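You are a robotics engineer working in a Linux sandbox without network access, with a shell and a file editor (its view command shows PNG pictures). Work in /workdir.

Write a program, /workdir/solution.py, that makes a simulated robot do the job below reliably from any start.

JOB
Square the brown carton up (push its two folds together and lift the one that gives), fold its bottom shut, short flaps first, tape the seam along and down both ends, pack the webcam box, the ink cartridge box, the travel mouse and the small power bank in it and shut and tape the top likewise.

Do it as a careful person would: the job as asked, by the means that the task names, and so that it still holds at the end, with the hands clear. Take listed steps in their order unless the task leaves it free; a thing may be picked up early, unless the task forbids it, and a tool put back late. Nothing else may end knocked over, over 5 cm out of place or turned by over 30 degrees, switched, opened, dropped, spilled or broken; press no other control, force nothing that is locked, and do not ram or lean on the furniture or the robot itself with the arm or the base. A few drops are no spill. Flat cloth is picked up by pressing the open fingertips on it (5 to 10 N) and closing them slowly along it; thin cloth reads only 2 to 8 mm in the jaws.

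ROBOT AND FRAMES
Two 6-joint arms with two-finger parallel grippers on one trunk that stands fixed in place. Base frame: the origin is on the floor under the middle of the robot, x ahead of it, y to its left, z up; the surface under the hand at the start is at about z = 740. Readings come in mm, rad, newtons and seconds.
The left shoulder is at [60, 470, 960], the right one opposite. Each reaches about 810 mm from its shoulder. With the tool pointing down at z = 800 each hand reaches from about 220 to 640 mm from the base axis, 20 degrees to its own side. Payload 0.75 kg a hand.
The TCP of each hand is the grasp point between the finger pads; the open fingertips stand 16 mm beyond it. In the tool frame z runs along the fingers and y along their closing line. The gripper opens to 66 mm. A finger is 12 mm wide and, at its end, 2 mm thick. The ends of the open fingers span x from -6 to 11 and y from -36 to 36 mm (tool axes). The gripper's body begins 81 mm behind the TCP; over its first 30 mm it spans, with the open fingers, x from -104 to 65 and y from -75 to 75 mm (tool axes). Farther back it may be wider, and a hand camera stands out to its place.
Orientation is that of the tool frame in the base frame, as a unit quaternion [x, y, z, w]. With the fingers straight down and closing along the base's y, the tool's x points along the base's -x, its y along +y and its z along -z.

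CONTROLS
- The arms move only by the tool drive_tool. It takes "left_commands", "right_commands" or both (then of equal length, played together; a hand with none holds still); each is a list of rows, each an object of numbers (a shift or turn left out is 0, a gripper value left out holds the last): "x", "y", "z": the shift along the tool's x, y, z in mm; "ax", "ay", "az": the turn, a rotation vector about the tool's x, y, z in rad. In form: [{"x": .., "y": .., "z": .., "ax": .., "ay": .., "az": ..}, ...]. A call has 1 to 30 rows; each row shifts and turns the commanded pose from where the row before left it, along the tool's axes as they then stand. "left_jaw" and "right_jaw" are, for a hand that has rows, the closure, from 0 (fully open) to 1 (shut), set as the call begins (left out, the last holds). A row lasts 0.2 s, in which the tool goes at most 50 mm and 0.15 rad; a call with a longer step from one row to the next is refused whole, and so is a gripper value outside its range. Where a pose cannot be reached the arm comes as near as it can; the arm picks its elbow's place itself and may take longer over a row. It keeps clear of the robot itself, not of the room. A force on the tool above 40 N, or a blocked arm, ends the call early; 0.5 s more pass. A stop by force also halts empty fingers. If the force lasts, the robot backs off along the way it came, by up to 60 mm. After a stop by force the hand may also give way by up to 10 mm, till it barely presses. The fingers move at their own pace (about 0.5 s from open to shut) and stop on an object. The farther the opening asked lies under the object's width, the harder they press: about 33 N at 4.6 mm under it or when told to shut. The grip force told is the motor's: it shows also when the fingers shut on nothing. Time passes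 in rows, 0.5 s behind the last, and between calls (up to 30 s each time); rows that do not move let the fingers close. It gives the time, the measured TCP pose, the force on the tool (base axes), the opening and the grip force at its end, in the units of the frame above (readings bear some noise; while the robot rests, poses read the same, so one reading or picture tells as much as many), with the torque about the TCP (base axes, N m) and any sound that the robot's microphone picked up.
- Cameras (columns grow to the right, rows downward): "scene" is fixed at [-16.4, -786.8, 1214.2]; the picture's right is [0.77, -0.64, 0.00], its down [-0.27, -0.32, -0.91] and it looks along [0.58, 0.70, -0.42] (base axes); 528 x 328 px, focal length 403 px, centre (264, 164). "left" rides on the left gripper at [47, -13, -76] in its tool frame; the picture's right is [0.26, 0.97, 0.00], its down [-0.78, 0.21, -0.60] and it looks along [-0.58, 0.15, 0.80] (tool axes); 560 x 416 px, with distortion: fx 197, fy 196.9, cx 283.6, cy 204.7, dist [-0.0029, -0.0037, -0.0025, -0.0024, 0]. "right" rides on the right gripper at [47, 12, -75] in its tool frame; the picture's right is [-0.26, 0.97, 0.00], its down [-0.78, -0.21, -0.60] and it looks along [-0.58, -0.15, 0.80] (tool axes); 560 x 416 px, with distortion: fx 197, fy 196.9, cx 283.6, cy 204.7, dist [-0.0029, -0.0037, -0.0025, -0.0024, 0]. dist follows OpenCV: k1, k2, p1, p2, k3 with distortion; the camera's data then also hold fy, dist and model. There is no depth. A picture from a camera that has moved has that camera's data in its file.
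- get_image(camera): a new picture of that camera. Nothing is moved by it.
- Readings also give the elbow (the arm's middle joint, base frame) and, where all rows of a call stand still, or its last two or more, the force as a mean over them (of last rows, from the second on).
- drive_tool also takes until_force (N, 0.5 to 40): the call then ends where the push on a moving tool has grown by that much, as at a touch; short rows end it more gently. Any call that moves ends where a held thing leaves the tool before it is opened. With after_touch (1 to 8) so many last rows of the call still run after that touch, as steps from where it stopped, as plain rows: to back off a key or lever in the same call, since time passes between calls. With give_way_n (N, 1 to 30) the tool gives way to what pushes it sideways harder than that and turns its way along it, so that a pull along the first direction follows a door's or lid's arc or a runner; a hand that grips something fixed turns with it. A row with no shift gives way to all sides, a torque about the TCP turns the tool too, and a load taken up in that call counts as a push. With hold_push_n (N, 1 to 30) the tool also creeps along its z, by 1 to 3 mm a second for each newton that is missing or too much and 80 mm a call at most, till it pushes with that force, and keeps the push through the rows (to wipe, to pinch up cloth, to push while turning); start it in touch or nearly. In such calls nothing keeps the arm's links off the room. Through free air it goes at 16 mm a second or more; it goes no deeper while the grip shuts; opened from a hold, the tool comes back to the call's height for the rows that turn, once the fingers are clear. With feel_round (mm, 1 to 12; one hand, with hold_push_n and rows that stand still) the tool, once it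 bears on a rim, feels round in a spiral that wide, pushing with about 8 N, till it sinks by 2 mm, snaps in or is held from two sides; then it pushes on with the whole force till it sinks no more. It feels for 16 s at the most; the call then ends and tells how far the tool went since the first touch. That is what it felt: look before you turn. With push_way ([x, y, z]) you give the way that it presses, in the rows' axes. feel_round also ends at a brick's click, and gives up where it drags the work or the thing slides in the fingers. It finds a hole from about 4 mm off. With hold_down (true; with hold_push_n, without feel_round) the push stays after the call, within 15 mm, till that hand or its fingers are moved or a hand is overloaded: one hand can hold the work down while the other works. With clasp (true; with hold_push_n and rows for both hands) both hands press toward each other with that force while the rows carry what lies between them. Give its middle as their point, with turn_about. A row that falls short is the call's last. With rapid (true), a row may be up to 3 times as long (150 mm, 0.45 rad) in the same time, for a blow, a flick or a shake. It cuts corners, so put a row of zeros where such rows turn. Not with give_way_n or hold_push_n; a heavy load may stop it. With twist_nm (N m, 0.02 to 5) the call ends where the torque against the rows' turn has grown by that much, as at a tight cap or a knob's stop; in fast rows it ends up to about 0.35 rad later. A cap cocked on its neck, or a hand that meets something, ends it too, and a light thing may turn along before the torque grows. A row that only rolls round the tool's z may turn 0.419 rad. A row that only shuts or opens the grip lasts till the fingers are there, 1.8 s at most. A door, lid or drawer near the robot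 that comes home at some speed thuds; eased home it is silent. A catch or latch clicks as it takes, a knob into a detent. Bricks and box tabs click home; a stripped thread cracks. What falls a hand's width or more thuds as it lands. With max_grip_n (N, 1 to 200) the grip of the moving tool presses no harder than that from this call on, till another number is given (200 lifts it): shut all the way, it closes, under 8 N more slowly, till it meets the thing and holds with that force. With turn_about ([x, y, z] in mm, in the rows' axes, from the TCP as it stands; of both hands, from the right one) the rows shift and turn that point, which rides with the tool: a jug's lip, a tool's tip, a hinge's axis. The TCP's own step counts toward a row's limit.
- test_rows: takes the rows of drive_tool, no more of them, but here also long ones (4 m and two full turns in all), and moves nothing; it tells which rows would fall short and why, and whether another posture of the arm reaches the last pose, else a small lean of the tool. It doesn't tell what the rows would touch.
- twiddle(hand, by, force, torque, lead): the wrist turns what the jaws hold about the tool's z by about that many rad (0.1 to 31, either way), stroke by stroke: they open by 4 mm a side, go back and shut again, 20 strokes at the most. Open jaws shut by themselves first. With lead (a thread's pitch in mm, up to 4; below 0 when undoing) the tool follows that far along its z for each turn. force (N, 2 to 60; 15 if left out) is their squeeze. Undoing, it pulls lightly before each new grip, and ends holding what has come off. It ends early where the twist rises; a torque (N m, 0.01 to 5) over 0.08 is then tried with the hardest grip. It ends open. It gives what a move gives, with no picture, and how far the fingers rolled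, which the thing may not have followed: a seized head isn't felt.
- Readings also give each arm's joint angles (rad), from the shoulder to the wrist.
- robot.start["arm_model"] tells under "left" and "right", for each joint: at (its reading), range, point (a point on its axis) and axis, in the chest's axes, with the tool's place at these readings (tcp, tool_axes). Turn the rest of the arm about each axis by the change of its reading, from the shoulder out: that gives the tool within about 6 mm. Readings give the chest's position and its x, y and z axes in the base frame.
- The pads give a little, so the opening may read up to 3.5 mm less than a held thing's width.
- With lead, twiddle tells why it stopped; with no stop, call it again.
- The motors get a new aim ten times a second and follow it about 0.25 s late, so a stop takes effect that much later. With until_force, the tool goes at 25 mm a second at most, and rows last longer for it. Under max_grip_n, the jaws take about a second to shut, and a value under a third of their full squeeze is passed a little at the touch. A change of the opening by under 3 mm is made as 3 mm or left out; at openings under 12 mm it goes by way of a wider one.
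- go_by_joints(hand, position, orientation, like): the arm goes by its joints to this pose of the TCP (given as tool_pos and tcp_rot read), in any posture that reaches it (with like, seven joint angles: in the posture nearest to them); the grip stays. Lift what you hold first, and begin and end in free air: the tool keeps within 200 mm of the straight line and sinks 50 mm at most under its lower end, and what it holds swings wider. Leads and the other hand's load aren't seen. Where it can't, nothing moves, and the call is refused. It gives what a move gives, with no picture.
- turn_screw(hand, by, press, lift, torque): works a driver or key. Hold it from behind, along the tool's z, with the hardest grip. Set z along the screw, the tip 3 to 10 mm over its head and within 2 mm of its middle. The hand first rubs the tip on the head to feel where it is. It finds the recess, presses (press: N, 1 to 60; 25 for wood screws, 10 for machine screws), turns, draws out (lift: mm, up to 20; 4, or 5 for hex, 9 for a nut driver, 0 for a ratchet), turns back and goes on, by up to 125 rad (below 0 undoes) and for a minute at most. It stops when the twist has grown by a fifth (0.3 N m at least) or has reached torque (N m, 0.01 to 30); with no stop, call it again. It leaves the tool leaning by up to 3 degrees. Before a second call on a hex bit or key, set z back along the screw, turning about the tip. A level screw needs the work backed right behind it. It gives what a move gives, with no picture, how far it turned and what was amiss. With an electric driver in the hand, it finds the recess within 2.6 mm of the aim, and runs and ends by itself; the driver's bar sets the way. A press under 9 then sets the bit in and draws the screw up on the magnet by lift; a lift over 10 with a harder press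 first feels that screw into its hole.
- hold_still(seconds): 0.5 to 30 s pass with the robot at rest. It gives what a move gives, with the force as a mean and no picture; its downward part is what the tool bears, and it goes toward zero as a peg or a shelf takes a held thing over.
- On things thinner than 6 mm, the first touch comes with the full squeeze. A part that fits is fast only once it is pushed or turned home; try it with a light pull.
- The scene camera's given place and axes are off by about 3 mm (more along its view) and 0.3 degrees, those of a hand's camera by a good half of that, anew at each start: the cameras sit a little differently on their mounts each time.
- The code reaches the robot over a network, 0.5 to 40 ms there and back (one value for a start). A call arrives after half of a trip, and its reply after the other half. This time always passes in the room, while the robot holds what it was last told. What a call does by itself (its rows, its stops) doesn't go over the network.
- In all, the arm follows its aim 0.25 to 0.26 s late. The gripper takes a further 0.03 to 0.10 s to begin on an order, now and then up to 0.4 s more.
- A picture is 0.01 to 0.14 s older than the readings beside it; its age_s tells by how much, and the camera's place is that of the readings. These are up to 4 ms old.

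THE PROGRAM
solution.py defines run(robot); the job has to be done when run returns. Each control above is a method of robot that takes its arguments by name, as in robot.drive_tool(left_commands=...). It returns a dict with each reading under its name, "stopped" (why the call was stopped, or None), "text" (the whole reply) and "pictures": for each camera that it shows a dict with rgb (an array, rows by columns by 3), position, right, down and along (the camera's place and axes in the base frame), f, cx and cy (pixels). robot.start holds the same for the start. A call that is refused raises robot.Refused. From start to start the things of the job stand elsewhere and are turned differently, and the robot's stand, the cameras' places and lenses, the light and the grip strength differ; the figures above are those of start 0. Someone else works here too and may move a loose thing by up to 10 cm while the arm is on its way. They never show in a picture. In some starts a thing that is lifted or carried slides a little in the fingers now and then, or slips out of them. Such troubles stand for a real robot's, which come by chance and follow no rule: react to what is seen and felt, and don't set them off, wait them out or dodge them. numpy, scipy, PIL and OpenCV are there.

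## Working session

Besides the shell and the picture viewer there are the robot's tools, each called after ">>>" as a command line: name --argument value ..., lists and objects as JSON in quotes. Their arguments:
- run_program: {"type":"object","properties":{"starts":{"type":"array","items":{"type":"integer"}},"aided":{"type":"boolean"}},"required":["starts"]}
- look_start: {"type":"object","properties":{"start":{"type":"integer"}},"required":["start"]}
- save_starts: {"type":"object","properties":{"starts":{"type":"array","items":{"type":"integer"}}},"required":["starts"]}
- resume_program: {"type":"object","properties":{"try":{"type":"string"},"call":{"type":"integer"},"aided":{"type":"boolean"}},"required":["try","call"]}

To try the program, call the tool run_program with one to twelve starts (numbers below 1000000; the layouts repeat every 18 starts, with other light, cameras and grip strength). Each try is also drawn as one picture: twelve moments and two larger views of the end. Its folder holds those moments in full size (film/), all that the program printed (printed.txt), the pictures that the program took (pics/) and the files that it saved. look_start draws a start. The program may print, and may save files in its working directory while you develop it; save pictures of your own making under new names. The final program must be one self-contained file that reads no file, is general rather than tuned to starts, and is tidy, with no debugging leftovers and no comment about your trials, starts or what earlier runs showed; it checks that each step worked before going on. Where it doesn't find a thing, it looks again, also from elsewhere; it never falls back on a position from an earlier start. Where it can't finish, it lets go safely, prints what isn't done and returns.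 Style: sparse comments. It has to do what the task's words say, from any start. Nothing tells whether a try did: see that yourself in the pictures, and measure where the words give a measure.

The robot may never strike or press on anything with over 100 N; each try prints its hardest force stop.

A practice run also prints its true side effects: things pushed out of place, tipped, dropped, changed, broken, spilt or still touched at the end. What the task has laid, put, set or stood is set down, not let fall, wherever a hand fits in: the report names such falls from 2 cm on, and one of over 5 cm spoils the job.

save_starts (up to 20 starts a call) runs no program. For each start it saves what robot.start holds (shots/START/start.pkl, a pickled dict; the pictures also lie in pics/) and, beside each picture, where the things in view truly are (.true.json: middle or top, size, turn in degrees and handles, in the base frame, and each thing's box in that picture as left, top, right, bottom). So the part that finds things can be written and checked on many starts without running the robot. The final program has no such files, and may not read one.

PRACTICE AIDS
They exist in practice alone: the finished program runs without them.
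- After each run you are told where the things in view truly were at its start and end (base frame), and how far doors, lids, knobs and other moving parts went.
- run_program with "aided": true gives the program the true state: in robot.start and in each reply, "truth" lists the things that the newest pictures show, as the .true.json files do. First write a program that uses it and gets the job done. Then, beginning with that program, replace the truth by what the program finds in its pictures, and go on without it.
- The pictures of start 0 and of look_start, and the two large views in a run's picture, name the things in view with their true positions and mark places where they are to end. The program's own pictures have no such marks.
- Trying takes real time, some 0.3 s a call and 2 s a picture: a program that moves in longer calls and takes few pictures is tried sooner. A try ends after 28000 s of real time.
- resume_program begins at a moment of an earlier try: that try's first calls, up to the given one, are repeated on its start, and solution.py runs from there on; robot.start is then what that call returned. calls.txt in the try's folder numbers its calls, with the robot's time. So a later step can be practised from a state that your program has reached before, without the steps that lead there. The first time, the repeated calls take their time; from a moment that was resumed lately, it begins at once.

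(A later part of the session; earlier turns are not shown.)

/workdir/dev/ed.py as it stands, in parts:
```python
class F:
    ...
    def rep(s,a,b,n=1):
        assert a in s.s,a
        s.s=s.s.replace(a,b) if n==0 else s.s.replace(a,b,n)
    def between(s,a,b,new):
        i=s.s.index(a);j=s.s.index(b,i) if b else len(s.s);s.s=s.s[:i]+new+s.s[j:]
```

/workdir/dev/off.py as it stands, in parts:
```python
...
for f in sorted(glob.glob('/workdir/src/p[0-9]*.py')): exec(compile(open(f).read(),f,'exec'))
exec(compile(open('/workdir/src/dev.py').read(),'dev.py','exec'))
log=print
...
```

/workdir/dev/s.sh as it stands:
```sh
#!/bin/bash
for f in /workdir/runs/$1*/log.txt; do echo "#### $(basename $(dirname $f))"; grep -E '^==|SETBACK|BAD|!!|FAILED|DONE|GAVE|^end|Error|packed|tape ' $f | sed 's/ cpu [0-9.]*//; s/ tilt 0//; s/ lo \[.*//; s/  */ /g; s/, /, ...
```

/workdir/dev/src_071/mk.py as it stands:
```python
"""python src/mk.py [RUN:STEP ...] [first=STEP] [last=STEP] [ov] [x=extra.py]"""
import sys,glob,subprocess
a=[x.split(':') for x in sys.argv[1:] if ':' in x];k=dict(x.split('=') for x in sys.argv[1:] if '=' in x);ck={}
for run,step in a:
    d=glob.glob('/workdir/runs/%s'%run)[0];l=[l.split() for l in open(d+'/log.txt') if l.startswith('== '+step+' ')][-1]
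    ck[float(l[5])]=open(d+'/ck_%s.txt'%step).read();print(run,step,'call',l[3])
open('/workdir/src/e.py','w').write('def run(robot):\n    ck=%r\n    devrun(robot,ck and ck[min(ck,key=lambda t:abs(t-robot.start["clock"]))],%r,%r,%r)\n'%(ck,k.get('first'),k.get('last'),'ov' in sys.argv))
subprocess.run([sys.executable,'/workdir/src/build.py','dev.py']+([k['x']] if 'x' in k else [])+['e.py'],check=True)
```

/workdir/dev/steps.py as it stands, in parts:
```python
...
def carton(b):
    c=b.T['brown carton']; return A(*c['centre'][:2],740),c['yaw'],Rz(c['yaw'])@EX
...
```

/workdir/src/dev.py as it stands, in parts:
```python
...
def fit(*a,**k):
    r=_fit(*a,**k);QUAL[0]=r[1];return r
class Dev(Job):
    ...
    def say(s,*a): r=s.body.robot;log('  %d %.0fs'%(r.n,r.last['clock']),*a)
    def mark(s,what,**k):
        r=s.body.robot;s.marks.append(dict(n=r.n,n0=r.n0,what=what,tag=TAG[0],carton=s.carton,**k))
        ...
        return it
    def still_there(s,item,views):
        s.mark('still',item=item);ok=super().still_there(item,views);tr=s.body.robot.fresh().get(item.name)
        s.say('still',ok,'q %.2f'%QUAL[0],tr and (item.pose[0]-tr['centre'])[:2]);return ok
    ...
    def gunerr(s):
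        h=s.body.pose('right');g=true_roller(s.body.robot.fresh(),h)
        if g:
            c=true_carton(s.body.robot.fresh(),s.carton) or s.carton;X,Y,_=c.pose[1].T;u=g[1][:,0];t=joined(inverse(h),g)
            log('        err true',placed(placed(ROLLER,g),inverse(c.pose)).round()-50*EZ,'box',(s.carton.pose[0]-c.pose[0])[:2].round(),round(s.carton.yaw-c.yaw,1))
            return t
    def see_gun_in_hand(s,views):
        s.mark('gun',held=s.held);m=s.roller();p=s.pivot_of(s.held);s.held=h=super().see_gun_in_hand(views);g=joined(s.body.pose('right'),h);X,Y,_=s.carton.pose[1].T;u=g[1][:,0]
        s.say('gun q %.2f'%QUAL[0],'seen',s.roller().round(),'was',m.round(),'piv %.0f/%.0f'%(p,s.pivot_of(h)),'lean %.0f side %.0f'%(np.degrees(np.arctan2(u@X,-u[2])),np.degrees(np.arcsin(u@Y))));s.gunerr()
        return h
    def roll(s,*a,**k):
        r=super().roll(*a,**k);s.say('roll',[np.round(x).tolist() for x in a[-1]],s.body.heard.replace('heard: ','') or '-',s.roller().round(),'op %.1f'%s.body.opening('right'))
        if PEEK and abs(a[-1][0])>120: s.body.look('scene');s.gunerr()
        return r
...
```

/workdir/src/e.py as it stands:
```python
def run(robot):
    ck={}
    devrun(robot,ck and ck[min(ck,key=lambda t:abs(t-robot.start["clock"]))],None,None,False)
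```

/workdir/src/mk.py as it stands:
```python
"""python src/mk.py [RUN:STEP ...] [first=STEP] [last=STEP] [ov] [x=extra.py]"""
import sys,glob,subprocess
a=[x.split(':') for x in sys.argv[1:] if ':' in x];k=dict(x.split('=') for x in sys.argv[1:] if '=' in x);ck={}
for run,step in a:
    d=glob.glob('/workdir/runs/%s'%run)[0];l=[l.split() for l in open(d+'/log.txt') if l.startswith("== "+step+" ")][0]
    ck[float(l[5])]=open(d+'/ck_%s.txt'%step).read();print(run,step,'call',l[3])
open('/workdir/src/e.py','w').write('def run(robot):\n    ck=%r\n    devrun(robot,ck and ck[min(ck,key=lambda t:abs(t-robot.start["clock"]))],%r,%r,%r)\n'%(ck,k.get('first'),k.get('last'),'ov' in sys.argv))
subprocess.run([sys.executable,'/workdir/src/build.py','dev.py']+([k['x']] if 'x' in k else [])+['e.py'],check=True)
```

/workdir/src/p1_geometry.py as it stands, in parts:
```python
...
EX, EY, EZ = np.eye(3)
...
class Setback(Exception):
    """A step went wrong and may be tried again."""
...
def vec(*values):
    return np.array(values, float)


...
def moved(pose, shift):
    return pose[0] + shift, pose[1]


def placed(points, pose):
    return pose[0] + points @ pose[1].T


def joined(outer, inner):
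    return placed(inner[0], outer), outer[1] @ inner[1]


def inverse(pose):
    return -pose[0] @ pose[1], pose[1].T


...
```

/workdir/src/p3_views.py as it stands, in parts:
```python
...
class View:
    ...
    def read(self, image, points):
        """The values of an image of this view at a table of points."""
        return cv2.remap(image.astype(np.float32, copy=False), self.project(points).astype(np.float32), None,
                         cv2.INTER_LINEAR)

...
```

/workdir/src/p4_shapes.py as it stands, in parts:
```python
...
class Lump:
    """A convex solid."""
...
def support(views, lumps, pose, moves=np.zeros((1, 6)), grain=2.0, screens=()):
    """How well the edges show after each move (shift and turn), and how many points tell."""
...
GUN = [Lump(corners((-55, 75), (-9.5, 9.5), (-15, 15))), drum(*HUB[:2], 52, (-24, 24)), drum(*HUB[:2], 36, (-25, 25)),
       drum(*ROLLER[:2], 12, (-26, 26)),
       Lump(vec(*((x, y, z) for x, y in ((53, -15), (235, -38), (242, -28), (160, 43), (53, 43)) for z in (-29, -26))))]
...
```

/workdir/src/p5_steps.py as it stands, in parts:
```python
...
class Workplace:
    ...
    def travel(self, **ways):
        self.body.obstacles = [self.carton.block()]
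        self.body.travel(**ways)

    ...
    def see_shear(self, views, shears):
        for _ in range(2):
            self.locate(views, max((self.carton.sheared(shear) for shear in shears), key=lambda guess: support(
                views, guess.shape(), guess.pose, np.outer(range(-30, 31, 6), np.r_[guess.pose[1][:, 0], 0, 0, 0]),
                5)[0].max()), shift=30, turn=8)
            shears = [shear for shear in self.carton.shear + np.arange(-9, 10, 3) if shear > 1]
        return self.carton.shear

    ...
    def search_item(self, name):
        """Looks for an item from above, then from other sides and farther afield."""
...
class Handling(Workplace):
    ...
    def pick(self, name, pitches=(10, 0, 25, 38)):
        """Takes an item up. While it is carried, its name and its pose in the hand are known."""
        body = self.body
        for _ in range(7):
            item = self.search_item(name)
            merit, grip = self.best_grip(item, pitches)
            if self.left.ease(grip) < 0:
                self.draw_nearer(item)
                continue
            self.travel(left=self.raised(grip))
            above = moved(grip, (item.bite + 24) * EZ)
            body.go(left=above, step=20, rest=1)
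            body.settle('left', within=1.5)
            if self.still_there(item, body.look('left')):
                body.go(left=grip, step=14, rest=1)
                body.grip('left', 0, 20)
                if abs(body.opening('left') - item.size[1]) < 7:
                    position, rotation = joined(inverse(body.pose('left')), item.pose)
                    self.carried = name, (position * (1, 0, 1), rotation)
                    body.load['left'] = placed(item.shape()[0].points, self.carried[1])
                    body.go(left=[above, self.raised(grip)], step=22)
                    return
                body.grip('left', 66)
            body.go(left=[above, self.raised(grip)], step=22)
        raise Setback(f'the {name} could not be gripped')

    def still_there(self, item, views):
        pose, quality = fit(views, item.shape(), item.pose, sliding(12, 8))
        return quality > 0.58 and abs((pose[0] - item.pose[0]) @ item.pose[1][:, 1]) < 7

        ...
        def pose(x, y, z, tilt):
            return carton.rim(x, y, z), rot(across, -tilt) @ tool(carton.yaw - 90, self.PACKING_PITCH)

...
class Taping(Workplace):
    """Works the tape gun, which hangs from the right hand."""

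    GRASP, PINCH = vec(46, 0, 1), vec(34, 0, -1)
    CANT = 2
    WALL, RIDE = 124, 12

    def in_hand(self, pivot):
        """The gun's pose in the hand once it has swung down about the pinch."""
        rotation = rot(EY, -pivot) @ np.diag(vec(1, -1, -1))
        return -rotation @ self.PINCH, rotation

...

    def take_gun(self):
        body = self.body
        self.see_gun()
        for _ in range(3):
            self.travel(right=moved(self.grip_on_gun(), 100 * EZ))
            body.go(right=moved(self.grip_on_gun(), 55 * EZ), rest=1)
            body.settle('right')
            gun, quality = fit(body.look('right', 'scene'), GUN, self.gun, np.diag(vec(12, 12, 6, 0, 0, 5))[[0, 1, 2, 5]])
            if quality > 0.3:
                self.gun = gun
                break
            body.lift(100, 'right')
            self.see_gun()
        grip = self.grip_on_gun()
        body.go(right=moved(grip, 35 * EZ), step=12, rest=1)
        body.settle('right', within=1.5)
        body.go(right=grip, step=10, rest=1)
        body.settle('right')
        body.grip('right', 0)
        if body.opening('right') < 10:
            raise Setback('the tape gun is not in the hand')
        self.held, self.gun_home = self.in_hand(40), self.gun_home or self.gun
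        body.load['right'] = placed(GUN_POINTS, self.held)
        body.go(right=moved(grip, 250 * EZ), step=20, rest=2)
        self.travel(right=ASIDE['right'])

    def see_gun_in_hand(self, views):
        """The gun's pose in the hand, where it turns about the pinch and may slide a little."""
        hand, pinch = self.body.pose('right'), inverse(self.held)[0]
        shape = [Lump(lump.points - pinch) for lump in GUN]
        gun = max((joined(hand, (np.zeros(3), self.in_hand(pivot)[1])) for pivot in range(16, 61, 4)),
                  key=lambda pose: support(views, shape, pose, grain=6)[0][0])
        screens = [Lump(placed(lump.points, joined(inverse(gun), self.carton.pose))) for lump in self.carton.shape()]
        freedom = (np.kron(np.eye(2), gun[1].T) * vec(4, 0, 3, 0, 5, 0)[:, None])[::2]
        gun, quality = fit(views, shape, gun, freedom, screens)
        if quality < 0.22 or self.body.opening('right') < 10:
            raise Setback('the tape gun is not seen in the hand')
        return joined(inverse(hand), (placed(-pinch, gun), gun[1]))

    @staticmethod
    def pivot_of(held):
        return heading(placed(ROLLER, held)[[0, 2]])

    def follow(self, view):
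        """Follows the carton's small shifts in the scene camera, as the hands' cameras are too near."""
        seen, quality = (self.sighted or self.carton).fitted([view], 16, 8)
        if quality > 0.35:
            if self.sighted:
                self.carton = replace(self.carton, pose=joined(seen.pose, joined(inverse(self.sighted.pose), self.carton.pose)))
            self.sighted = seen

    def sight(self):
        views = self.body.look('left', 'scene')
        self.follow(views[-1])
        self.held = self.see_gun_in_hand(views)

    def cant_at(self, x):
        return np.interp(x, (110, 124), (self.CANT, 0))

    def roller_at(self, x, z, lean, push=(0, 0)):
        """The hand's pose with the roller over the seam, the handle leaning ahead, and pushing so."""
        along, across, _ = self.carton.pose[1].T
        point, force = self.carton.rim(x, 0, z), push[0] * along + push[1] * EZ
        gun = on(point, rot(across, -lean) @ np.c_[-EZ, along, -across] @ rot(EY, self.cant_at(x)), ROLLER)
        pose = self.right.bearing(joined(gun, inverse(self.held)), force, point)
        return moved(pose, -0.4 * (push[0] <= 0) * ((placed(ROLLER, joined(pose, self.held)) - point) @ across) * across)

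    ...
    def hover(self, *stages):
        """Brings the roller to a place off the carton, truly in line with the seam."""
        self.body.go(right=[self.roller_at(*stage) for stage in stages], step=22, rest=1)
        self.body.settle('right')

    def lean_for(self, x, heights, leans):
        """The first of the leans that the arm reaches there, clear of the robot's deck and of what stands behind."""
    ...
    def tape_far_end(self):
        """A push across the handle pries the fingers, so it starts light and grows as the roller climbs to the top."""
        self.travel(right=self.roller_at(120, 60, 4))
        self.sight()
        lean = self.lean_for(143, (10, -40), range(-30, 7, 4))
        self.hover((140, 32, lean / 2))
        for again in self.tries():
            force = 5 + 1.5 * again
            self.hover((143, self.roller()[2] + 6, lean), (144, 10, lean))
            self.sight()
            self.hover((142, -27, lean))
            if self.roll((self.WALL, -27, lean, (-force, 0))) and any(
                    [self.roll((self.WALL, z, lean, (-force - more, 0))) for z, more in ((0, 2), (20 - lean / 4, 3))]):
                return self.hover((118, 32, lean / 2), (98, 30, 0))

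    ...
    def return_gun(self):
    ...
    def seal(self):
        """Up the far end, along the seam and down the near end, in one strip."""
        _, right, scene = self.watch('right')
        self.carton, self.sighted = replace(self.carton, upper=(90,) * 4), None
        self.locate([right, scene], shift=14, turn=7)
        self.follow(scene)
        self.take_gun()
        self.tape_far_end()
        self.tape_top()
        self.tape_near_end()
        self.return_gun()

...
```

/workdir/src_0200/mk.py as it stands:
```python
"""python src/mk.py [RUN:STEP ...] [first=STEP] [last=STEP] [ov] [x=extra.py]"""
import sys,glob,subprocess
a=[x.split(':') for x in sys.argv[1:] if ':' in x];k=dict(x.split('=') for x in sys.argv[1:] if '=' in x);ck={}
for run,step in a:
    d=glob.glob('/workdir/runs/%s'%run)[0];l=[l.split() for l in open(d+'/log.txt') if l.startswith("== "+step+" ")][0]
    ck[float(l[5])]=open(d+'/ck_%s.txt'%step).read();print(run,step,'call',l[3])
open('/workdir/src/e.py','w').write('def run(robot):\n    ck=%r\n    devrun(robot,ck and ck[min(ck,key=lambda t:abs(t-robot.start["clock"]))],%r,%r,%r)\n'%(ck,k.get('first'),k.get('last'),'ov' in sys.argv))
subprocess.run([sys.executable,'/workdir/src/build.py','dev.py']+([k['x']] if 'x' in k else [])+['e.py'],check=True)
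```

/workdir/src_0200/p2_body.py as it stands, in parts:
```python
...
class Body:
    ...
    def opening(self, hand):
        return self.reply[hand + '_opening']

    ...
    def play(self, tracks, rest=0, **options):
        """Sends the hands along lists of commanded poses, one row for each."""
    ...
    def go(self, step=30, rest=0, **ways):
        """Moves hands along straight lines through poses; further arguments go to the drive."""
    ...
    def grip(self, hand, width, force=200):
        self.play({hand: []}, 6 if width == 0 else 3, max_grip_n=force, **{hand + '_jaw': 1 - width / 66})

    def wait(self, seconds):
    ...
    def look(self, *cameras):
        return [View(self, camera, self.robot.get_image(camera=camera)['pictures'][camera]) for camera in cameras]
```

```bash
cd /workdir; export OMP_NUM_THREADS=1 OPENBLAS_NUM_THREADS=1; cp -r src src_0300; cat > /tmp/e1.py <<'E'
exec(open('dev/ed.py').read())
with F('src/p5_steps.py') as f:
    f.rep("        for _ in range(7):\n            item = self.search_item(name)","        for attempt in range(7):\n            item = self.search_item(name)")
    f.rep("self.still_there(item, body.look('left')):","self.still_there(item, body.look('left'), max(0.36, 0.55 - 0.08 * attempt)):")
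    f.rep("def still_there(self, item, views):","def still_there(self, item, views, sure):")
    f.rep("return quality > 0.58 and","return quality > sure and")
    f.rep("GRASP, PINCH = vec(46, 0, 1), vec(34, 0, -1)","GRASP, PINCH = vec(46, 0, -1), vec(35, 0, -2)")
    f.rep("    def take_gun(self):\n","    def take_gun(self, force=24):\n        \"\"\"Lifts it in a grip light enough for it to swing down, then grips it hard.\"\"\"\n")
    f.rep("""        body.grip('right', 0)
        if body.opening""","""        body.grip('right', 0, force)
        if body.opening""")
    f.rep("self.in_hand(40), self.gun_home","self.in_hand(44), self.gun_home")
    f.rep("""        body.go(right=moved(grip, 250 * EZ), step=20, rest=2)
""","""        body.go(right=moved(grip, 200 * EZ), step=16, rest=2)
        body.grip('right', 0)
        body.go(right=moved(grip, 250 * EZ), step=20)
""")
    f.between("    def see_gun_in_hand(self, views):","    @staticmethod\n    def pivot_of",'''    def see_gun_in_hand(self, views, span):
        """The gun's pose in the hand, where it turns about the pinch and may slide a little, or None."""
        hand, pinch = self.body.pose('right'), inverse(self.held)[0]
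        shape = [Lump(lump.points - pinch) for lump in GUN]
        pivots = (self.pivot_of(self.held) + np.arange(-span, span + 1, 4)).clip(0, 68)
        gun = max((joined(hand, (np.zeros(3), self.in_hand(pivot)[1])) for pivot in pivots),
                  key=lambda pose: support(views, shape, pose, grain=6)[0][0])
        screens = [Lump(placed(lump.points, joined(inverse(gun), self.carton.pose))) for lump in self.carton.shape()]
        freedom = (np.kron(np.eye(2), gun[1].T) * vec(4, 0, 3, 0, 5, 0)[:, None])[::2]
        gun, quality = fit(views, shape, gun, freedom, screens)
        return joined(inverse(hand), (placed(-pinch, gun), gun[1])) if quality > 0.25 else None

''')
    f.between("    def sight(self):","    def cant_at",'''    def sight(self, span=12):
        if self.body.opening('right') < 10:
            raise Setback('the tape gun has slipped out')
        views = self.body.look('left', 'scene')
        self.follow(views[-1])
        seen = self.see_gun_in_hand(views, span)
        self.held = seen or self.held
        return seen

    def fetch_gun(self):
        for force in (24, 19, 22):
            self.take_gun(force)
            self.travel(right=self.roller_at(120, 60, 4))
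            if self.sight(44) and self.pivot_of(self.held) > 28:
                return
            self.return_gun()
        raise Setback('the tape gun does not hang right')

''')
    f.rep("""        self.travel(right=self.roller_at(120, 60, 4))
        self.sight()
        lean = self.lean_for(143, (10, -40), range(-30, 7, 4))
""","""        depth = -27 if self.carton.lower[0] else -38
        lean = self.lean_for(143, (10, depth - 13), range(-30, 7, 4))
""")
    f.rep("self.hover((142, -27, lean))\n            if self.roll((self.WALL, -27, lean,","self.hover((142, depth, lean))\n            if self.roll((self.WALL, depth, lean,")
    f.rep("        self.take_gun()\n        self.tape_far_end()","        self.fetch_gun()\n        self.tape_far_end()")
with F('src/p2_body.py') as f:
    f.rep("""        self.play({hand: []}, 6 if width == 0 else 3, max_grip_n=force, **{hand + '_jaw': 1 - width / 66})
""","""        for _ in range(2):
            with suppress(Setback):
                return self.play({hand: []}, 6 if width == 0 else 3, max_grip_n=force, **{hand + '_jaw': 1 - width / 66})
""")
with F('src/dev.py') as f:
    f.rep("def still_there(s,item,views):","def still_there(s,item,views,sure):")
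    f.rep("super().still_there(item,views)","super().still_there(item,views,sure)")
    f.rep("def see_gun_in_hand(s,views):","def see_gun_in_hand(s,views,span):")
    f.rep("s.mark('gun',held=s.held);","s.mark('gun',held=s.held,span=span);")
    f.rep("s.held=h=super().see_gun_in_hand(views);g=","r=super().see_gun_in_hand(views,span);s.held=h=r or s.held;g=")
    f.rep(";s.gunerr()\n        return h",";t=s.gunerr()\n        if span>20 and t: s.say('hang piv %.0f'%s.pivot_of(t),inverse(t)[0].round(),'F',s.body.reply['right_finger_force'])\n        return r")
E
python /tmp/e1.py; sed -i "s/packed|tape '/packed|tape |hang '/" dev/s.sh; python src/mk.py 080_start55:seal 080_start57:seal 080_start69:seal last=tip; cat dev/smoke.py | head -20; python dev/smoke.py 2>&1 | tail -5
```

```text
080_start55 seal call 279
080_start57 seal call 349
080_start69 seal call 247
"""runs solution.py on a fake robot: recorded survey, then kinematics with blank-ish pictures"""
LIB=1
exec(open('/workdir/dev/dry2.py').read())
import runpy
d=pickle.load(open('/workdir/runs/057_start17/data.pkl','rb'));S={s['n']:s for s in d['shots']}
class Fake(Kin):
    n=0;w=50;Refused=KeyError
    def get_image(s,camera):
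        s.n+=1;x=S.get(s.n) or [x for x in S.values() if x['camera']==camera][-1];p=dict(x['pic']);p['rgb']=cv2.imdecode(p['rgb'],1)
        return dict(pictures={camera:p},truth=[dict(t,name=k) for k,t in x['T'].items()],text='',stopped=None)
    def drive_tool(s,**k):
        s.n+=1;r=Kin.drive_tool(s,**k)
        if s.n+1 in S: s.r=r=S[s.n+1]['reply']
        return r
os.makedirs('/tmp/smoke',exist_ok=True);os.chdir('/tmp/smoke');os.system('rm -f *')
runpy.run_path('/workdir/solution.py')['run'](Fake(S[1]['reply']))
print(open('log.txt').read()[-1500:] if os.path.exists('log.txt') else '')
  133 30s item webcam 450 cpu 0.1 None [330.0, 61.0, 765.0]
  133 30s SETBACK the webcam box is not found @ clear_table:1158 park:1148 pick:1092 search_item:1023
    true [ 445.1 -229.5  746.2] yaw -78.0 tilt 1 sh 2 up [0, 0, 0, 0] lo [0, 0, 0, 0]
end call 136 clock 30.1 real 49
```

```bash
cd /workdir; export OMP_NUM_THREADS=1 OPENBLAS_NUM_THREADS=1; python src/mk.py
```

```text
(no output)
```

>>> run_program --starts '[55,57,60,66,69,68,70,71,65,56,63,61]' --aided true

```text
start 55: the program ran to its end; ended at 978 s after 761 calls; force stops 0; side effects: none; picture: runs/082_start55/film.png
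truly, at the start (base frame, mm): brown carton middle [420.0, -216.0, 742.0], turned -55.0 degrees; webcam box middle [617.0, 78.0, 765.0], turned 76.0 degrees; brown carton inside top [384.0, -241.0, 818.0], turned -55.0 degrees; ink cartridge box middle [528.0, 145.0, 764.0], turned 119.0 degrees; travel mouse middle [489.0, 10.0, 756.0], turned -97.0 degrees; small power bank middle [328.0, 130.0, 751.0], turned 38.0 degrees; brown carton left bottom flap middle [331.0, -235.0, 748.0], turned to 0.0 degrees (shut 90.0, open 0.0); brown carton left wall middle [400.0, -187.0, 748.0], turned to 2.0 degrees (shut 90.0, open 0.0); brown carton front bottom flap middle [347.0, -266.0, 742.0], turned to 0.0 degrees (shut 90.0, open 0.0); brown carton left top flap middle [470.0, -139.0, 748.0], turned to 0.0 degrees (shut 90.0, open 0.0); brown carton front top flap middle [494.0, -165.0, 742.0], turned to 0.0 degrees (shut 90.0, open 0.0); brown carton back bottom flap middle [432.0, -390.0, 751.0], turned to 0.0 degrees (shut 90.0, open 0.0); brown carton back wall middle [506.0, -339.0, 751.0], turned to 178.0 degrees (shut 90.0, open 0.0); brown carton right bottom flap middle [456.0, -416.0, 744.0], turned to -0.0 degrees (shut 90.0, open 0.0); brown carton back top flap middle [579.0, -289.0, 751.0], turned to 0.0 degrees (shut 90.0, open 0.0); brown carton right wall middle [526.0, -368.0, 744.0], turned to 2.0 degrees (shut 90.0, open 0.0)
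truly, at the end (base frame, mm): brown carton middle [388.0, 13.0, 792.0], turned -29.0 degrees; blue tape gun middle [528.0, -617.0, 769.0], turned 12.0 degrees; brown carton left top flap middle [288.0, -18.0, 839.0], turned to 90.0 degrees (shut 90.0, open 0.0); black power plug middle [517.0, -809.0, 746.0], turned -90.0 degrees; brown carton left wall middle [254.0, 0.0, 792.0], turned to 88.9 degrees (shut 90.0, open 0.0); brown carton front top flap middle [369.0, -20.0, 843.0], turned to 90.3 degrees (shut 90.0, open 0.0); black power lead middle [422.0, -840.0, 743.0]; brown carton back top flap middle [334.0, -89.0, 843.0], turned to 90.3 degrees (shut 90.0, open 0.0); black power plug middle [517.0, -871.0, 746.0], turned -90.0 degrees; brown carton right top flap middle [416.0, -91.0, 839.0], turned to 90.0 degrees (shut 90.0, open 0.0); yellow network plug middle [518.0, -939.0, 746.0], turned -90.0 degrees; brown carton back wall middle [315.0, -122.0, 792.0], turned to 91.1 degrees (shut 90.0, open 0.0); yellow network lead middle [387.0, -970.0, 743.0]
truly, parts that move: brown carton left bottom flap turns from 90 (shut) to 0 (open) degrees: 0 at the start, 0 to 150 on the way, 89.7 at the end; brown carton left wall turns from 90 (shut) to 0 (open) degrees: 2 at the start, 2 to 135 on the way, 88.9 at the end; brown carton front bottom flap turns from 90 (shut) to 0 (open) degrees: 0 at the start, -6.7 to 90.4 on the way, 90 at the end; brown carton left top flap turns from 90 (shut) to 0 (open) degrees: 0 at the start, 0 to 148.3 on the way, 90 at the end; brown carton front top flap turns from 90 (shut) to 0 (open) degrees: 0 at the start, -1.7 to 90.4 on the way, 90.3 at the end; brown carton back bottom flap turns from 90 (shut) to 0 (open) degrees: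 0 at the start, -11.6 to 90.4 on the way, 90 at the end; brown carton back wall turns from 90 (shut) to 0 (open) degrees: 178 at the start, 45 to 178 on the way, 91.1 at the end; brown carton right bottom flap turns from 90 (shut) to 0 (open) degrees: -0 at the start, -0 to 152.8 on the way, 89.7 at the end

start 57: the program ran to its end; ended at 1767 s after 1386 calls; force stops 0; side effects: none; picture: runs/082_start57/film.png
truly, at the start (base frame, mm): webcam box middle [380.0, -76.0, 765.0], turned 39.0 degrees; brown carton inside top [402.0, -325.0, 818.0], turned -68.0 degrees; ink cartridge box middle [496.0, 39.0, 764.0], turned 60.0 degrees; travel mouse middle [546.0, -101.0, 756.0], turned -38.0 degrees; small power bank middle [367.0, 50.0, 751.0], turned -72.0 degrees; brown carton left bottom flap middle [351.0, -308.0, 748.0], turned to 0.0 degrees (shut 90.0, open 0.0); brown carton front bottom flap middle [361.0, -342.0, 742.0], turned to 0.0 degrees (shut 90.0, open 0.0); folded red t-shirt middle [520.0, 420.0, 771.0], turned -89.0 degrees; brown carton left wall middle [430.0, -276.0, 748.0], turned to 2.0 degrees (shut 90.0, open 0.0); folded cream t-shirt middle [523.0, 424.0, 750.0], turned -91.0 degrees; brown carton back bottom flap middle [416.0, -481.0, 751.0], turned to 0.0 degrees (shut 90.0, open 0.0); brown carton back wall middle [499.0, -448.0, 751.0], turned to 178.0 degrees (shut 90.0, open 0.0); brown carton right bottom flap middle [433.0, -512.0, 744.0], turned to -0.0 degrees (shut 90.0, open 0.0); brown carton left top flap middle [509.0, -245.0, 748.0], turned to 0.0 degrees (shut 90.0, open 0.0); brown carton front top flap middle [526.0, -276.0, 742.0], turned to 0.0 degrees (shut 90.0, open 0.0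); brown carton right wall middle [512.0, -481.0, 744.0], turned to 2.0 degrees (shut 90.0, open 0.0)
truly, at the end (base frame, mm): brown carton middle [418.0, 9.0, 792.0], turned -29.0 degrees; blue tape gun middle [513.0, -740.0, 769.0], turned 27.0 degrees; brown carton left top flap middle [318.0, -22.0, 839.0], turned to 90.1 degrees (shut 90.0, open 0.0); brown carton left wall middle [284.0, -5.0, 792.0], turned to 88.5 degrees (shut 90.0, open 0.0); brown carton front top flap middle [399.0, -24.0, 843.0], turned to 90.3 degrees (shut 90.0, open 0.0); black power plug middle [567.0, -909.0, 746.0], turned -90.0 degrees; black power lead middle [472.0, -940.0, 743.0]; brown carton back top flap middle [365.0, -94.0, 843.0], turned to 90.3 degrees (shut 90.0, open 0.0); black power plug middle [567.0, -971.0, 746.0], turned -90.0 degrees; brown carton right top flap middle [446.0, -95.0, 839.0], turned to 90.0 degrees (shut 90.0, open 0.0); brown carton back wall middle [346.0, -127.0, 792.0], turned to 91.5 degrees (shut 90.0, open 0.0); yellow network plug middle [568.0, -1039.0, 746.0], turned -90.0 degrees; yellow network lead middle [437.0, -1070.0, 743.0]; power backup switch middle [706.0, -1055.0, 811.0], turned to -11.0 degrees (shut -11.0, open 11.0)
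truly, parts that move: brown carton left bottom flap turns from 90 (shut) to 0 (open) degrees: 0 at the start, 0 to 151.1 on the way, 89.7 at the end; brown carton front bottom flap turns from 90 (shut) to 0 (open) degrees: 0 at the start, 0 to 90.4 on the way, 90 at the end; brown carton left wall turns from 90 (shut) to 0 (open) degrees: 2 at the start, 2 to 135 on the way, 88.5 at the end; brown carton back bottom flap turns from 90 (shut) to 0 (open) degrees: 0 at the start, -11.8 to 90.4 on the way, 90.1 at the end; brown carton back wall turns from 90 (shut) to 0 (open) degrees: 178 at the start, 45 to 178 on the way, 91.5 at the end; brown carton right bottom flap turns from 90 (shut) to 0 (open) degrees: -0 at the start, -0 to 154.2 on the way, 89.7 at the end; brown carton left top flap turns from 90 (shut) to 0 (open) degrees: 0 at the start, 0 to 148.8 on the way, 90.1 at the end; brown carton front top flap turns from 90 (shut) to 0 (open) degrees: 0 at the start, -2.1 to 90.4 on the way, 90.3 at the end
Setback: the tape does not take
Setback: the tape does not take
Setback: the tape does not take
Setback: the tape does not take

start 60: the program ran to its end; ended at 1145 s after 912 calls; force stops 0; side effects: none; picture: runs/082_start60/film.png
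truly, at the start (base frame, mm): brown carton middle [367.0, -114.0, 742.0], turned -70.0 degrees; webcam box middle [579.0, 77.0, 765.0], turned -1.0 degrees; brown carton inside top [325.0, -129.0, 818.0], turned -70.0 degrees; ink cartridge box middle [552.0, 168.0, 764.0], turned -17.0 degrees; travel mouse middle [376.0, 103.0, 756.0], turned -111.0 degrees; small power bank middle [312.0, 232.0, 751.0], turned 55.0 degrees; brown carton back wall middle [418.0, -255.0, 751.0], turned to 178.0 degrees (shut 90.0, open 0.0); brown carton back bottom flap middle [335.0, -285.0, 751.0], turned to 0.0 degrees (shut 90.0, open 0.0); brown carton right wall middle [430.0, -289.0, 744.0], turned to 2.0 degrees (shut 90.0, open 0.0); brown carton back top flap middle [502.0, -225.0, 751.0], turned to 0.0 degrees (shut 90.0, open 0.0); brown carton right bottom flap middle [350.0, -317.0, 744.0], turned to -0.0 degrees (shut 90.0, open 0.0); brown carton left wall middle [355.0, -81.0, 748.0], turned to 2.0 degrees (shut 90.0, open 0.0); brown carton front bottom flap middle [284.0, -144.0, 742.0], turned to 0.0 degrees (shut 90.0, open 0.0); brown carton front top flap middle [451.0, -84.0, 742.0], turned to 0.0 degrees (shut 90.0, open 0.0); brown carton left bottom flap middle [275.0, -110.0, 748.0], turned to 0.0 degrees (shut 90.0, open 0.0); brown carton left top flap middle [435.0, -52.0, 748.0], turned to 0.0 degrees (shut 90.0, open 0.0)
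truly, at the end (base frame, mm): brown carton middle [417.0, -8.0, 792.0], turned -28.0 degrees; blue tape gun middle [425.0, -471.0, 769.0], turned 10.0 degrees; brown carton left top flap middle [318.0, -41.0, 839.0], turned to 90.0 degrees (shut 90.0, open 0.0); brown carton front top flap middle [399.0, -42.0, 843.0], turned to 90.3 degrees (shut 90.0, open 0.0); brown carton left wall middle [284.0, -24.0, 792.0], turned to 87.9 degrees (shut 90.0, open 0.0); black power plug middle [467.0, -709.0, 746.0], turned -90.0 degrees; brown carton back top flap middle [366.0, -112.0, 843.0], turned to 90.3 degrees (shut 90.0, open 0.0); black power lead middle [373.0, -740.0, 743.0]; black power plug middle [467.0, -771.0, 746.0], turned -90.0 degrees; brown carton right top flap middle [447.0, -113.0, 839.0], turned to 90.0 degrees (shut 90.0, open 0.0); brown carton back wall middle [348.0, -146.0, 792.0], turned to 92.1 degrees (shut 90.0, open 0.0); brown carton right wall middle [481.0, -130.0, 792.0], turned to 87.9 degrees (shut 90.0, open 0.0); brown carton back bottom flap middle [366.0, -112.0, 742.0], turned to 90.0 degrees (shut 90.0, open 0.0); yellow network plug middle [469.0, -839.0, 746.0], turned -90.0 degrees
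truly, parts that move: brown carton back wall turns from 90 (shut) to 0 (open) degrees: 178 at the start, 45 to 178 on the way, 92.1 at the end; brown carton back bottom flap turns from 90 (shut) to 0 (open) degrees: 0 at the start, -11.6 to 90.4 on the way, 90 at the end; brown carton right wall turns from 90 (shut) to 0 (open) degrees: 2 at the start, 2 to 135 on the way, 87.9 at the end; brown carton back top flap turns from 90 (shut) to 0 (open) degrees: 0 at the start, -12.9 to 90.3 on the way, 90.3 at the end; brown carton right bottom flap turns from 90 (shut) to 0 (open) degrees: -0 at the start, -0 to 150.1 on the way, 89.7 at the end; brown carton left wall turns from 90 (shut) to 0 (open) degrees: 2 at the start, 2 to 135 on the way, 87.9 at the end; brown carton front bottom flap turns from 90 (shut) to 0 (open) degrees: 0 at the start, -4 to 90.4 on the way, 90 at the end; brown carton front top flap turns from 90 (shut) to 0 (open) degrees: 0 at the start, -0.7 to 90.3 on the way, 90.3 at the end
Setback: the tape does not take

start 66: the program ran to its end; ended at 1293 s after 1008 calls; force stops 0; side effects: none; picture: runs/082_start66/film.png
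truly, at the start (base frame, mm): brown carton middle [378.0, -85.0, 742.0], turned -90.0 degrees; webcam box middle [570.0, 50.0, 765.0], turned 130.0 degrees; brown carton inside top [333.0, -85.0, 818.0], turned -90.0 degrees; ink cartridge box middle [380.0, 220.0, 764.0], turned 66.0 degrees; travel mouse middle [430.0, 61.0, 756.0], turned 87.0 degrees; small power bank middle [529.0, 251.0, 751.0], turned -70.0 degrees; brown carton back wall middle [378.0, -235.0, 751.0], turned to 178.0 degrees (shut 90.0, open 0.0); brown carton back top flap middle [467.0, -235.0, 751.0], turned to 0.0 degrees (shut 90.0, open 0.0); brown carton left wall middle [378.0, -50.0, 748.0], turned to 2.0 degrees (shut 90.0, open 0.0); brown carton back bottom flap middle [289.0, -235.0, 751.0], turned to 0.0 degrees (shut 90.0, open 0.0); brown carton front top flap middle [467.0, -85.0, 742.0], turned to 0.0 degrees (shut 90.0, open 0.0); brown carton front bottom flap middle [289.0, -85.0, 742.0], turned to 0.0 degrees (shut 90.0, open 0.0); brown carton left top flap middle [463.0, -50.0, 748.0], turned to 0.0 degrees (shut 90.0, open 0.0); brown carton left bottom flap middle [293.0, -50.0, 748.0], turned to 0.0 degrees (shut 90.0, open 0.0); blue tape gun middle [412.0, -486.0, 769.0], turned 10.0 degrees; leaflet middle [777.0, -160.0, 873.0], turned -90.0 degrees
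truly, at the end (base frame, mm): brown carton middle [413.0, -7.0, 792.0], turned -28.0 degrees; blue tape gun middle [414.0, -488.0, 769.0], turned 10.0 degrees; brown carton left top flap middle [314.0, -40.0, 839.0], turned to 90.0 degrees (shut 90.0, open 0.0); brown carton left wall middle [280.0, -22.0, 792.0], turned to 88.4 degrees (shut 90.0, open 0.0); brown carton front top flap middle [395.0, -41.0, 843.0], turned to 90.3 degrees (shut 90.0, open 0.0); black power plug middle [467.0, -709.0, 746.0], turned -90.0 degrees; brown carton back top flap middle [362.0, -111.0, 843.0], turned to 90.3 degrees (shut 90.0, open 0.0); black power lead middle [372.0, -740.0, 743.0]; black power plug middle [467.0, -771.0, 746.0], turned -90.0 degrees; brown carton right top flap middle [443.0, -112.0, 839.0], turned to 90.0 degrees (shut 90.0, open 0.0); brown carton back wall middle [344.0, -144.0, 792.0], turned to 91.6 degrees (shut 90.0, open 0.0); yellow network plug middle [468.0, -839.0, 746.0], turned -90.0 degrees; brown carton right wall middle [477.0, -129.0, 792.0], turned to 88.4 degrees (shut 90.0, open 0.0)
truly, parts that move: brown carton back wall turns from 90 (shut) to 0 (open) degrees: 178 at the start, 45 to 178 on the way, 91.6 at the end; brown carton back top flap turns from 90 (shut) to 0 (open) degrees: 0 at the start, -12.4 to 90.3 on the way, 90.3 at the end; brown carton left wall turns from 90 (shut) to 0 (open) degrees: 2 at the start, 2 to 135 on the way, 88.4 at the end; brown carton back bottom flap turns from 90 (shut) to 0 (open) degrees: 0 at the start, -11.7 to 90.4 on the way, 90 at the end; brown carton front top flap turns from 90 (shut) to 0 (open) degrees: 0 at the start, -1.1 to 90.4 on the way, 90.3 at the end; brown carton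 front bottom flap turns from 90 (shut) to 0 (open) degrees: 0 at the start, -1.1 to 90.3 on the way, 90 at the end; brown carton left top flap turns from 90 (shut) to 0 (open) degrees: 0 at the start, 0 to 149.7 on the way, 90 at the end; brown carton left bottom flap turns from 90 (shut) to 0 (open) degrees: 0 at the start, 0 to 149.1 on the way, 89.7 at the end
Setback: stopped in row 5 (left hand): the held thing left the tool; the commanded pose is now the measured one
Setback: stopped in row 10 (right hand): the held thing left the tool; the commanded pose is now the measured one

start 69: the program ran to its end; ended at 934 s after 726 calls; force stops 0; side effects: none; picture: runs/082_start69/film.png
truly, at the start (base frame, mm): brown carton middle [346.0, -28.0, 742.0], turned -85.0 degrees; webcam box middle [334.0, 293.0, 765.0], turned -170.0 degrees; brown carton inside top [301.0, -32.0, 818.0], turned -85.0 degrees; ink cartridge box middle [662.0, 168.0, 764.0], turned 14.0 degrees; travel mouse middle [507.0, 159.0, 756.0], turned -113.0 degrees; small power bank middle [324.0, 163.0, 751.0], turned 112.0 degrees; brown carton back wall middle [358.0, -178.0, 751.0], turned to 178.0 degrees (shut 90.0, open 0.0); brown carton left wall middle [343.0, 7.0, 748.0], turned to 2.0 degrees (shut 90.0, open 0.0); brown carton back bottom flap middle [269.0, -185.0, 751.0], turned to 0.0 degrees (shut 90.0, open 0.0); brown carton front bottom flap middle [257.0, -35.0, 742.0], turned to 0.0 degrees (shut 90.0, open 0.0); brown carton left bottom flap middle [258.0, 0.0, 748.0], turned to 0.0 degrees (shut 90.0, open 0.0); brown carton back top flap middle [446.0, -171.0, 751.0], turned to 0.0 degrees (shut 90.0, open 0.0); brown carton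 front top flap middle [434.0, -21.0, 742.0], turned to 0.0 degrees (shut 90.0, open 0.0); brown carton left top flap middle [428.0, 13.0, 748.0], turned to 0.0 degrees (shut 90.0, open 0.0); leaflet middle [710.0, -127.0, 873.0], turned -102.0 degrees
truly, at the end (base frame, mm): brown carton middle [403.0, 3.0, 792.0], turned -30.0 degrees; blue tape gun middle [483.0, -473.0, 769.0], turned 17.0 degrees; brown carton left top flap middle [303.0, -28.0, 839.0], turned to 90.0 degrees (shut 90.0, open 0.0); brown carton left wall middle [269.0, -9.0, 792.0], turned to 88.7 degrees (shut 90.0, open 0.0); brown carton front top flap middle [384.0, -30.0, 843.0], turned to 90.3 degrees (shut 90.0, open 0.0); black power plug middle [517.0, -659.0, 746.0], turned -90.0 degrees; black power lead middle [422.0, -690.0, 743.0]; brown carton back top flap middle [349.0, -99.0, 843.0], turned to 90.2 degrees (shut 90.0, open 0.0); black power plug middle [517.0, -721.0, 746.0], turned -90.0 degrees; brown carton back wall middle [330.0, -132.0, 792.0], turned to 91.3 degrees (shut 90.0, open 0.0); yellow network plug middle [518.0, -789.0, 746.0], turned -90.0 degrees; yellow network lead middle [387.0, -820.0, 743.0]; power backup switch middle [656.0, -805.0, 811.0], turned to -11.0 degrees (shut -11.0, open 11.0); brown carton right wall middle [464.0, -120.0, 792.0], turned to 88.7 degrees (shut 90.0, open 0.0); yellow network plug middle [518.0, -851.0, 746.0], turned -90.0 degrees
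truly, parts that move: brown carton back wall turns from 90 (shut) to 0 (open) degrees: 178 at the start, 45 to 178 on the way, 91.3 at the end; brown carton left wall turns from 90 (shut) to 0 (open) degrees: 2 at the start, 2 to 135 on the way, 88.7 at the end; brown carton back bottom flap turns from 90 (shut) to 0 (open) degrees: 0 at the start, -12 to 90.4 on the way, 90.1 at the end; brown carton front bottom flap turns from 90 (shut) to 0 (open) degrees: 0 at the start, 0 to 90.4 on the way, 90 at the end; brown carton left bottom flap turns from 90 (shut) to 0 (open) degrees: 0 at the start, 0 to 148.6 on the way, 89.7 at the end; brown carton back top flap turns from 90 (shut) to 0 (open) degrees: 0 at the start, -11.2 to 90.3 on the way, 90.2 at the end; brown carton front top flap turns from 90 (shut) to 0 (open) degrees: 0 at the start, -0.7 to 90.3 on the way, 90.3 at the end; brown carton left top flap turns from 90 (shut) to 0 (open) degrees: 0 at the start, 0 to 148.3 on the way, 90 at the end

start 68: the program ran to its end; ended at 917 s after 698 calls; force stops 4, the hardest at 51 N; side effects: spares carton left top is still touched; spares carton right top is still touched; picture: runs/082_start68/film.png
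truly, at the start (base frame, mm): brown carton middle [303.0, -128.0, 742.0], turned -91.0 degrees; webcam box middle [599.0, 16.0, 765.0], turned 41.0 degrees; brown carton inside top [259.0, -127.0, 818.0], turned -91.0 degrees; ink cartridge box middle [499.0, 141.0, 764.0], turned 29.0 degrees; travel mouse middle [437.0, 48.0, 756.0], turned -103.0 degrees; small power bank middle [274.0, 110.0, 751.0], turned -91.0 degrees; brown carton back top flap middle [389.0, -279.0, 751.0], turned to 0.0 degrees (shut 90.0, open 0.0); brown carton back wall middle [300.0, -278.0, 751.0], turned to 178.0 degrees (shut 90.0, open 0.0); brown carton front top flap middle [392.0, -130.0, 742.0], turned to 0.0 degrees (shut 90.0, open 0.0); brown carton left top flap middle [389.0, -94.0, 748.0], turned to 0.0 degrees (shut 90.0, open 0.0); brown carton left wall middle [304.0, -93.0, 748.0], turned to 2.0 degrees (shut 90.0, open 0.0); brown carton back bottom flap middle [211.0, -276.0, 751.0], turned to 0.0 degrees (shut 90.0, open 0.0); brown carton front bottom flap middle [215.0, -126.0, 742.0], turned to 0.0 degrees (shut 90.0, open 0.0); brown carton left bottom flap middle [219.0, -91.0, 748.0], turned to 0.0 degrees (shut 90.0, open 0.0); blue tape gun middle [432.0, -560.0, 769.0], turned 34.0 degrees
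truly, at the end (base frame, mm): brown carton middle [383.0, 15.0, 797.0], turned -29.0 degrees; webcam box middle [384.0, -97.0, 774.0], turned -119.0 degrees; brown carton inside top [347.0, -51.0, 750.0], turned -29.0 degrees; ink cartridge box middle [330.0, -58.0, 768.0], turned -118.0 degrees; travel mouse middle [383.0, -99.0, 815.0], turned -29.0 degrees; small power bank middle [327.0, -61.0, 804.0], turned 61.0 degrees; brown carton left top flap middle [269.0, -9.0, 809.0], turned to 147.3 degrees (shut 90.0, open 0.0); brown carton right top flap middle [412.0, -91.0, 838.0], turned to 95.6 degrees (shut 90.0, open 0.0); brown carton left wall middle [250.0, 1.0, 795.0], turned to 87.9 degrees (shut 90.0, open 0.0); brown carton left bottom flap middle [285.0, -15.0, 748.0], turned to 89.6 degrees (shut 90.0, open 0.0); brown carton right wall middle [446.0, -108.0, 795.0], turned to 87.9 degrees (shut 90.0, open 0.0); brown carton back top flap middle [312.0, -124.0, 881.0], turned to 0.3 degrees (shut 90.0, open 0.0); brown carton back wall middle [314.0, -122.0, 792.0], turned to 92.1 degrees (shut 90.0, open 0.0); brown carton right bottom flap middle [413.0, -89.0, 748.0], turned to 89.6 degrees (shut 90.0, open 0.0); brown carton back bottom flap middle [333.0, -87.0, 742.0], turned to 88.3 degrees (shut 90.0, open 0.0); brown carton front top flap middle [382.0, 13.0, 886.0], turned to -1.1 degrees (shut 90.0, open 0.0)
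truly, parts that move: brown carton back top flap turns from 90 (shut) to 0 (open) degrees: 0 at the start, -12.7 to 2.2 on the way, 0.3 at the end; brown carton back wall turns from 90 (shut) to 0 (open) degrees: 178 at the start, 45 to 178 on the way, 92.1 at the end; brown carton front top flap turns from 90 (shut) to 0 (open) degrees: 0 at the start, -1.9 to 4.4 on the way, -1.1 at the end; brown carton left top flap turns from 90 (shut) to 0 (open) degrees: 0 at the start, -0.1 to 150.2 on the way, 147.3 at the end; brown carton left wall turns from 90 (shut) to 0 (open) degrees: 2 at the start, 2 to 135 on the way, 87.9 at the end; brown carton back bottom flap turns from 90 (shut) to 0 (open) degrees: 0 at the start, -12.2 to 90.3 on the way, 88.3 at the end; brown carton front bottom flap turns from 90 (shut) to 0 (open) degrees: 0 at the start, -0.7 to 90.3 on the way, 88.2 at the end; brown carton left bottom flap turns from 90 (shut) to 0 (open) degrees: 0 at the start, 0 to 150.2 on the way, 89.6 at the end
Setback: stopped in row 3 (right hand): the force on the tool passed its limit at 40 N (the readings are from after the stop); the commanded pose is now the measured one
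Setback: stopped in row 5 (right hand): the force on the tool passed its limit at 40 N (the readings are from after the stop); the commanded pose is now the measured one
Setback: a flap is caught
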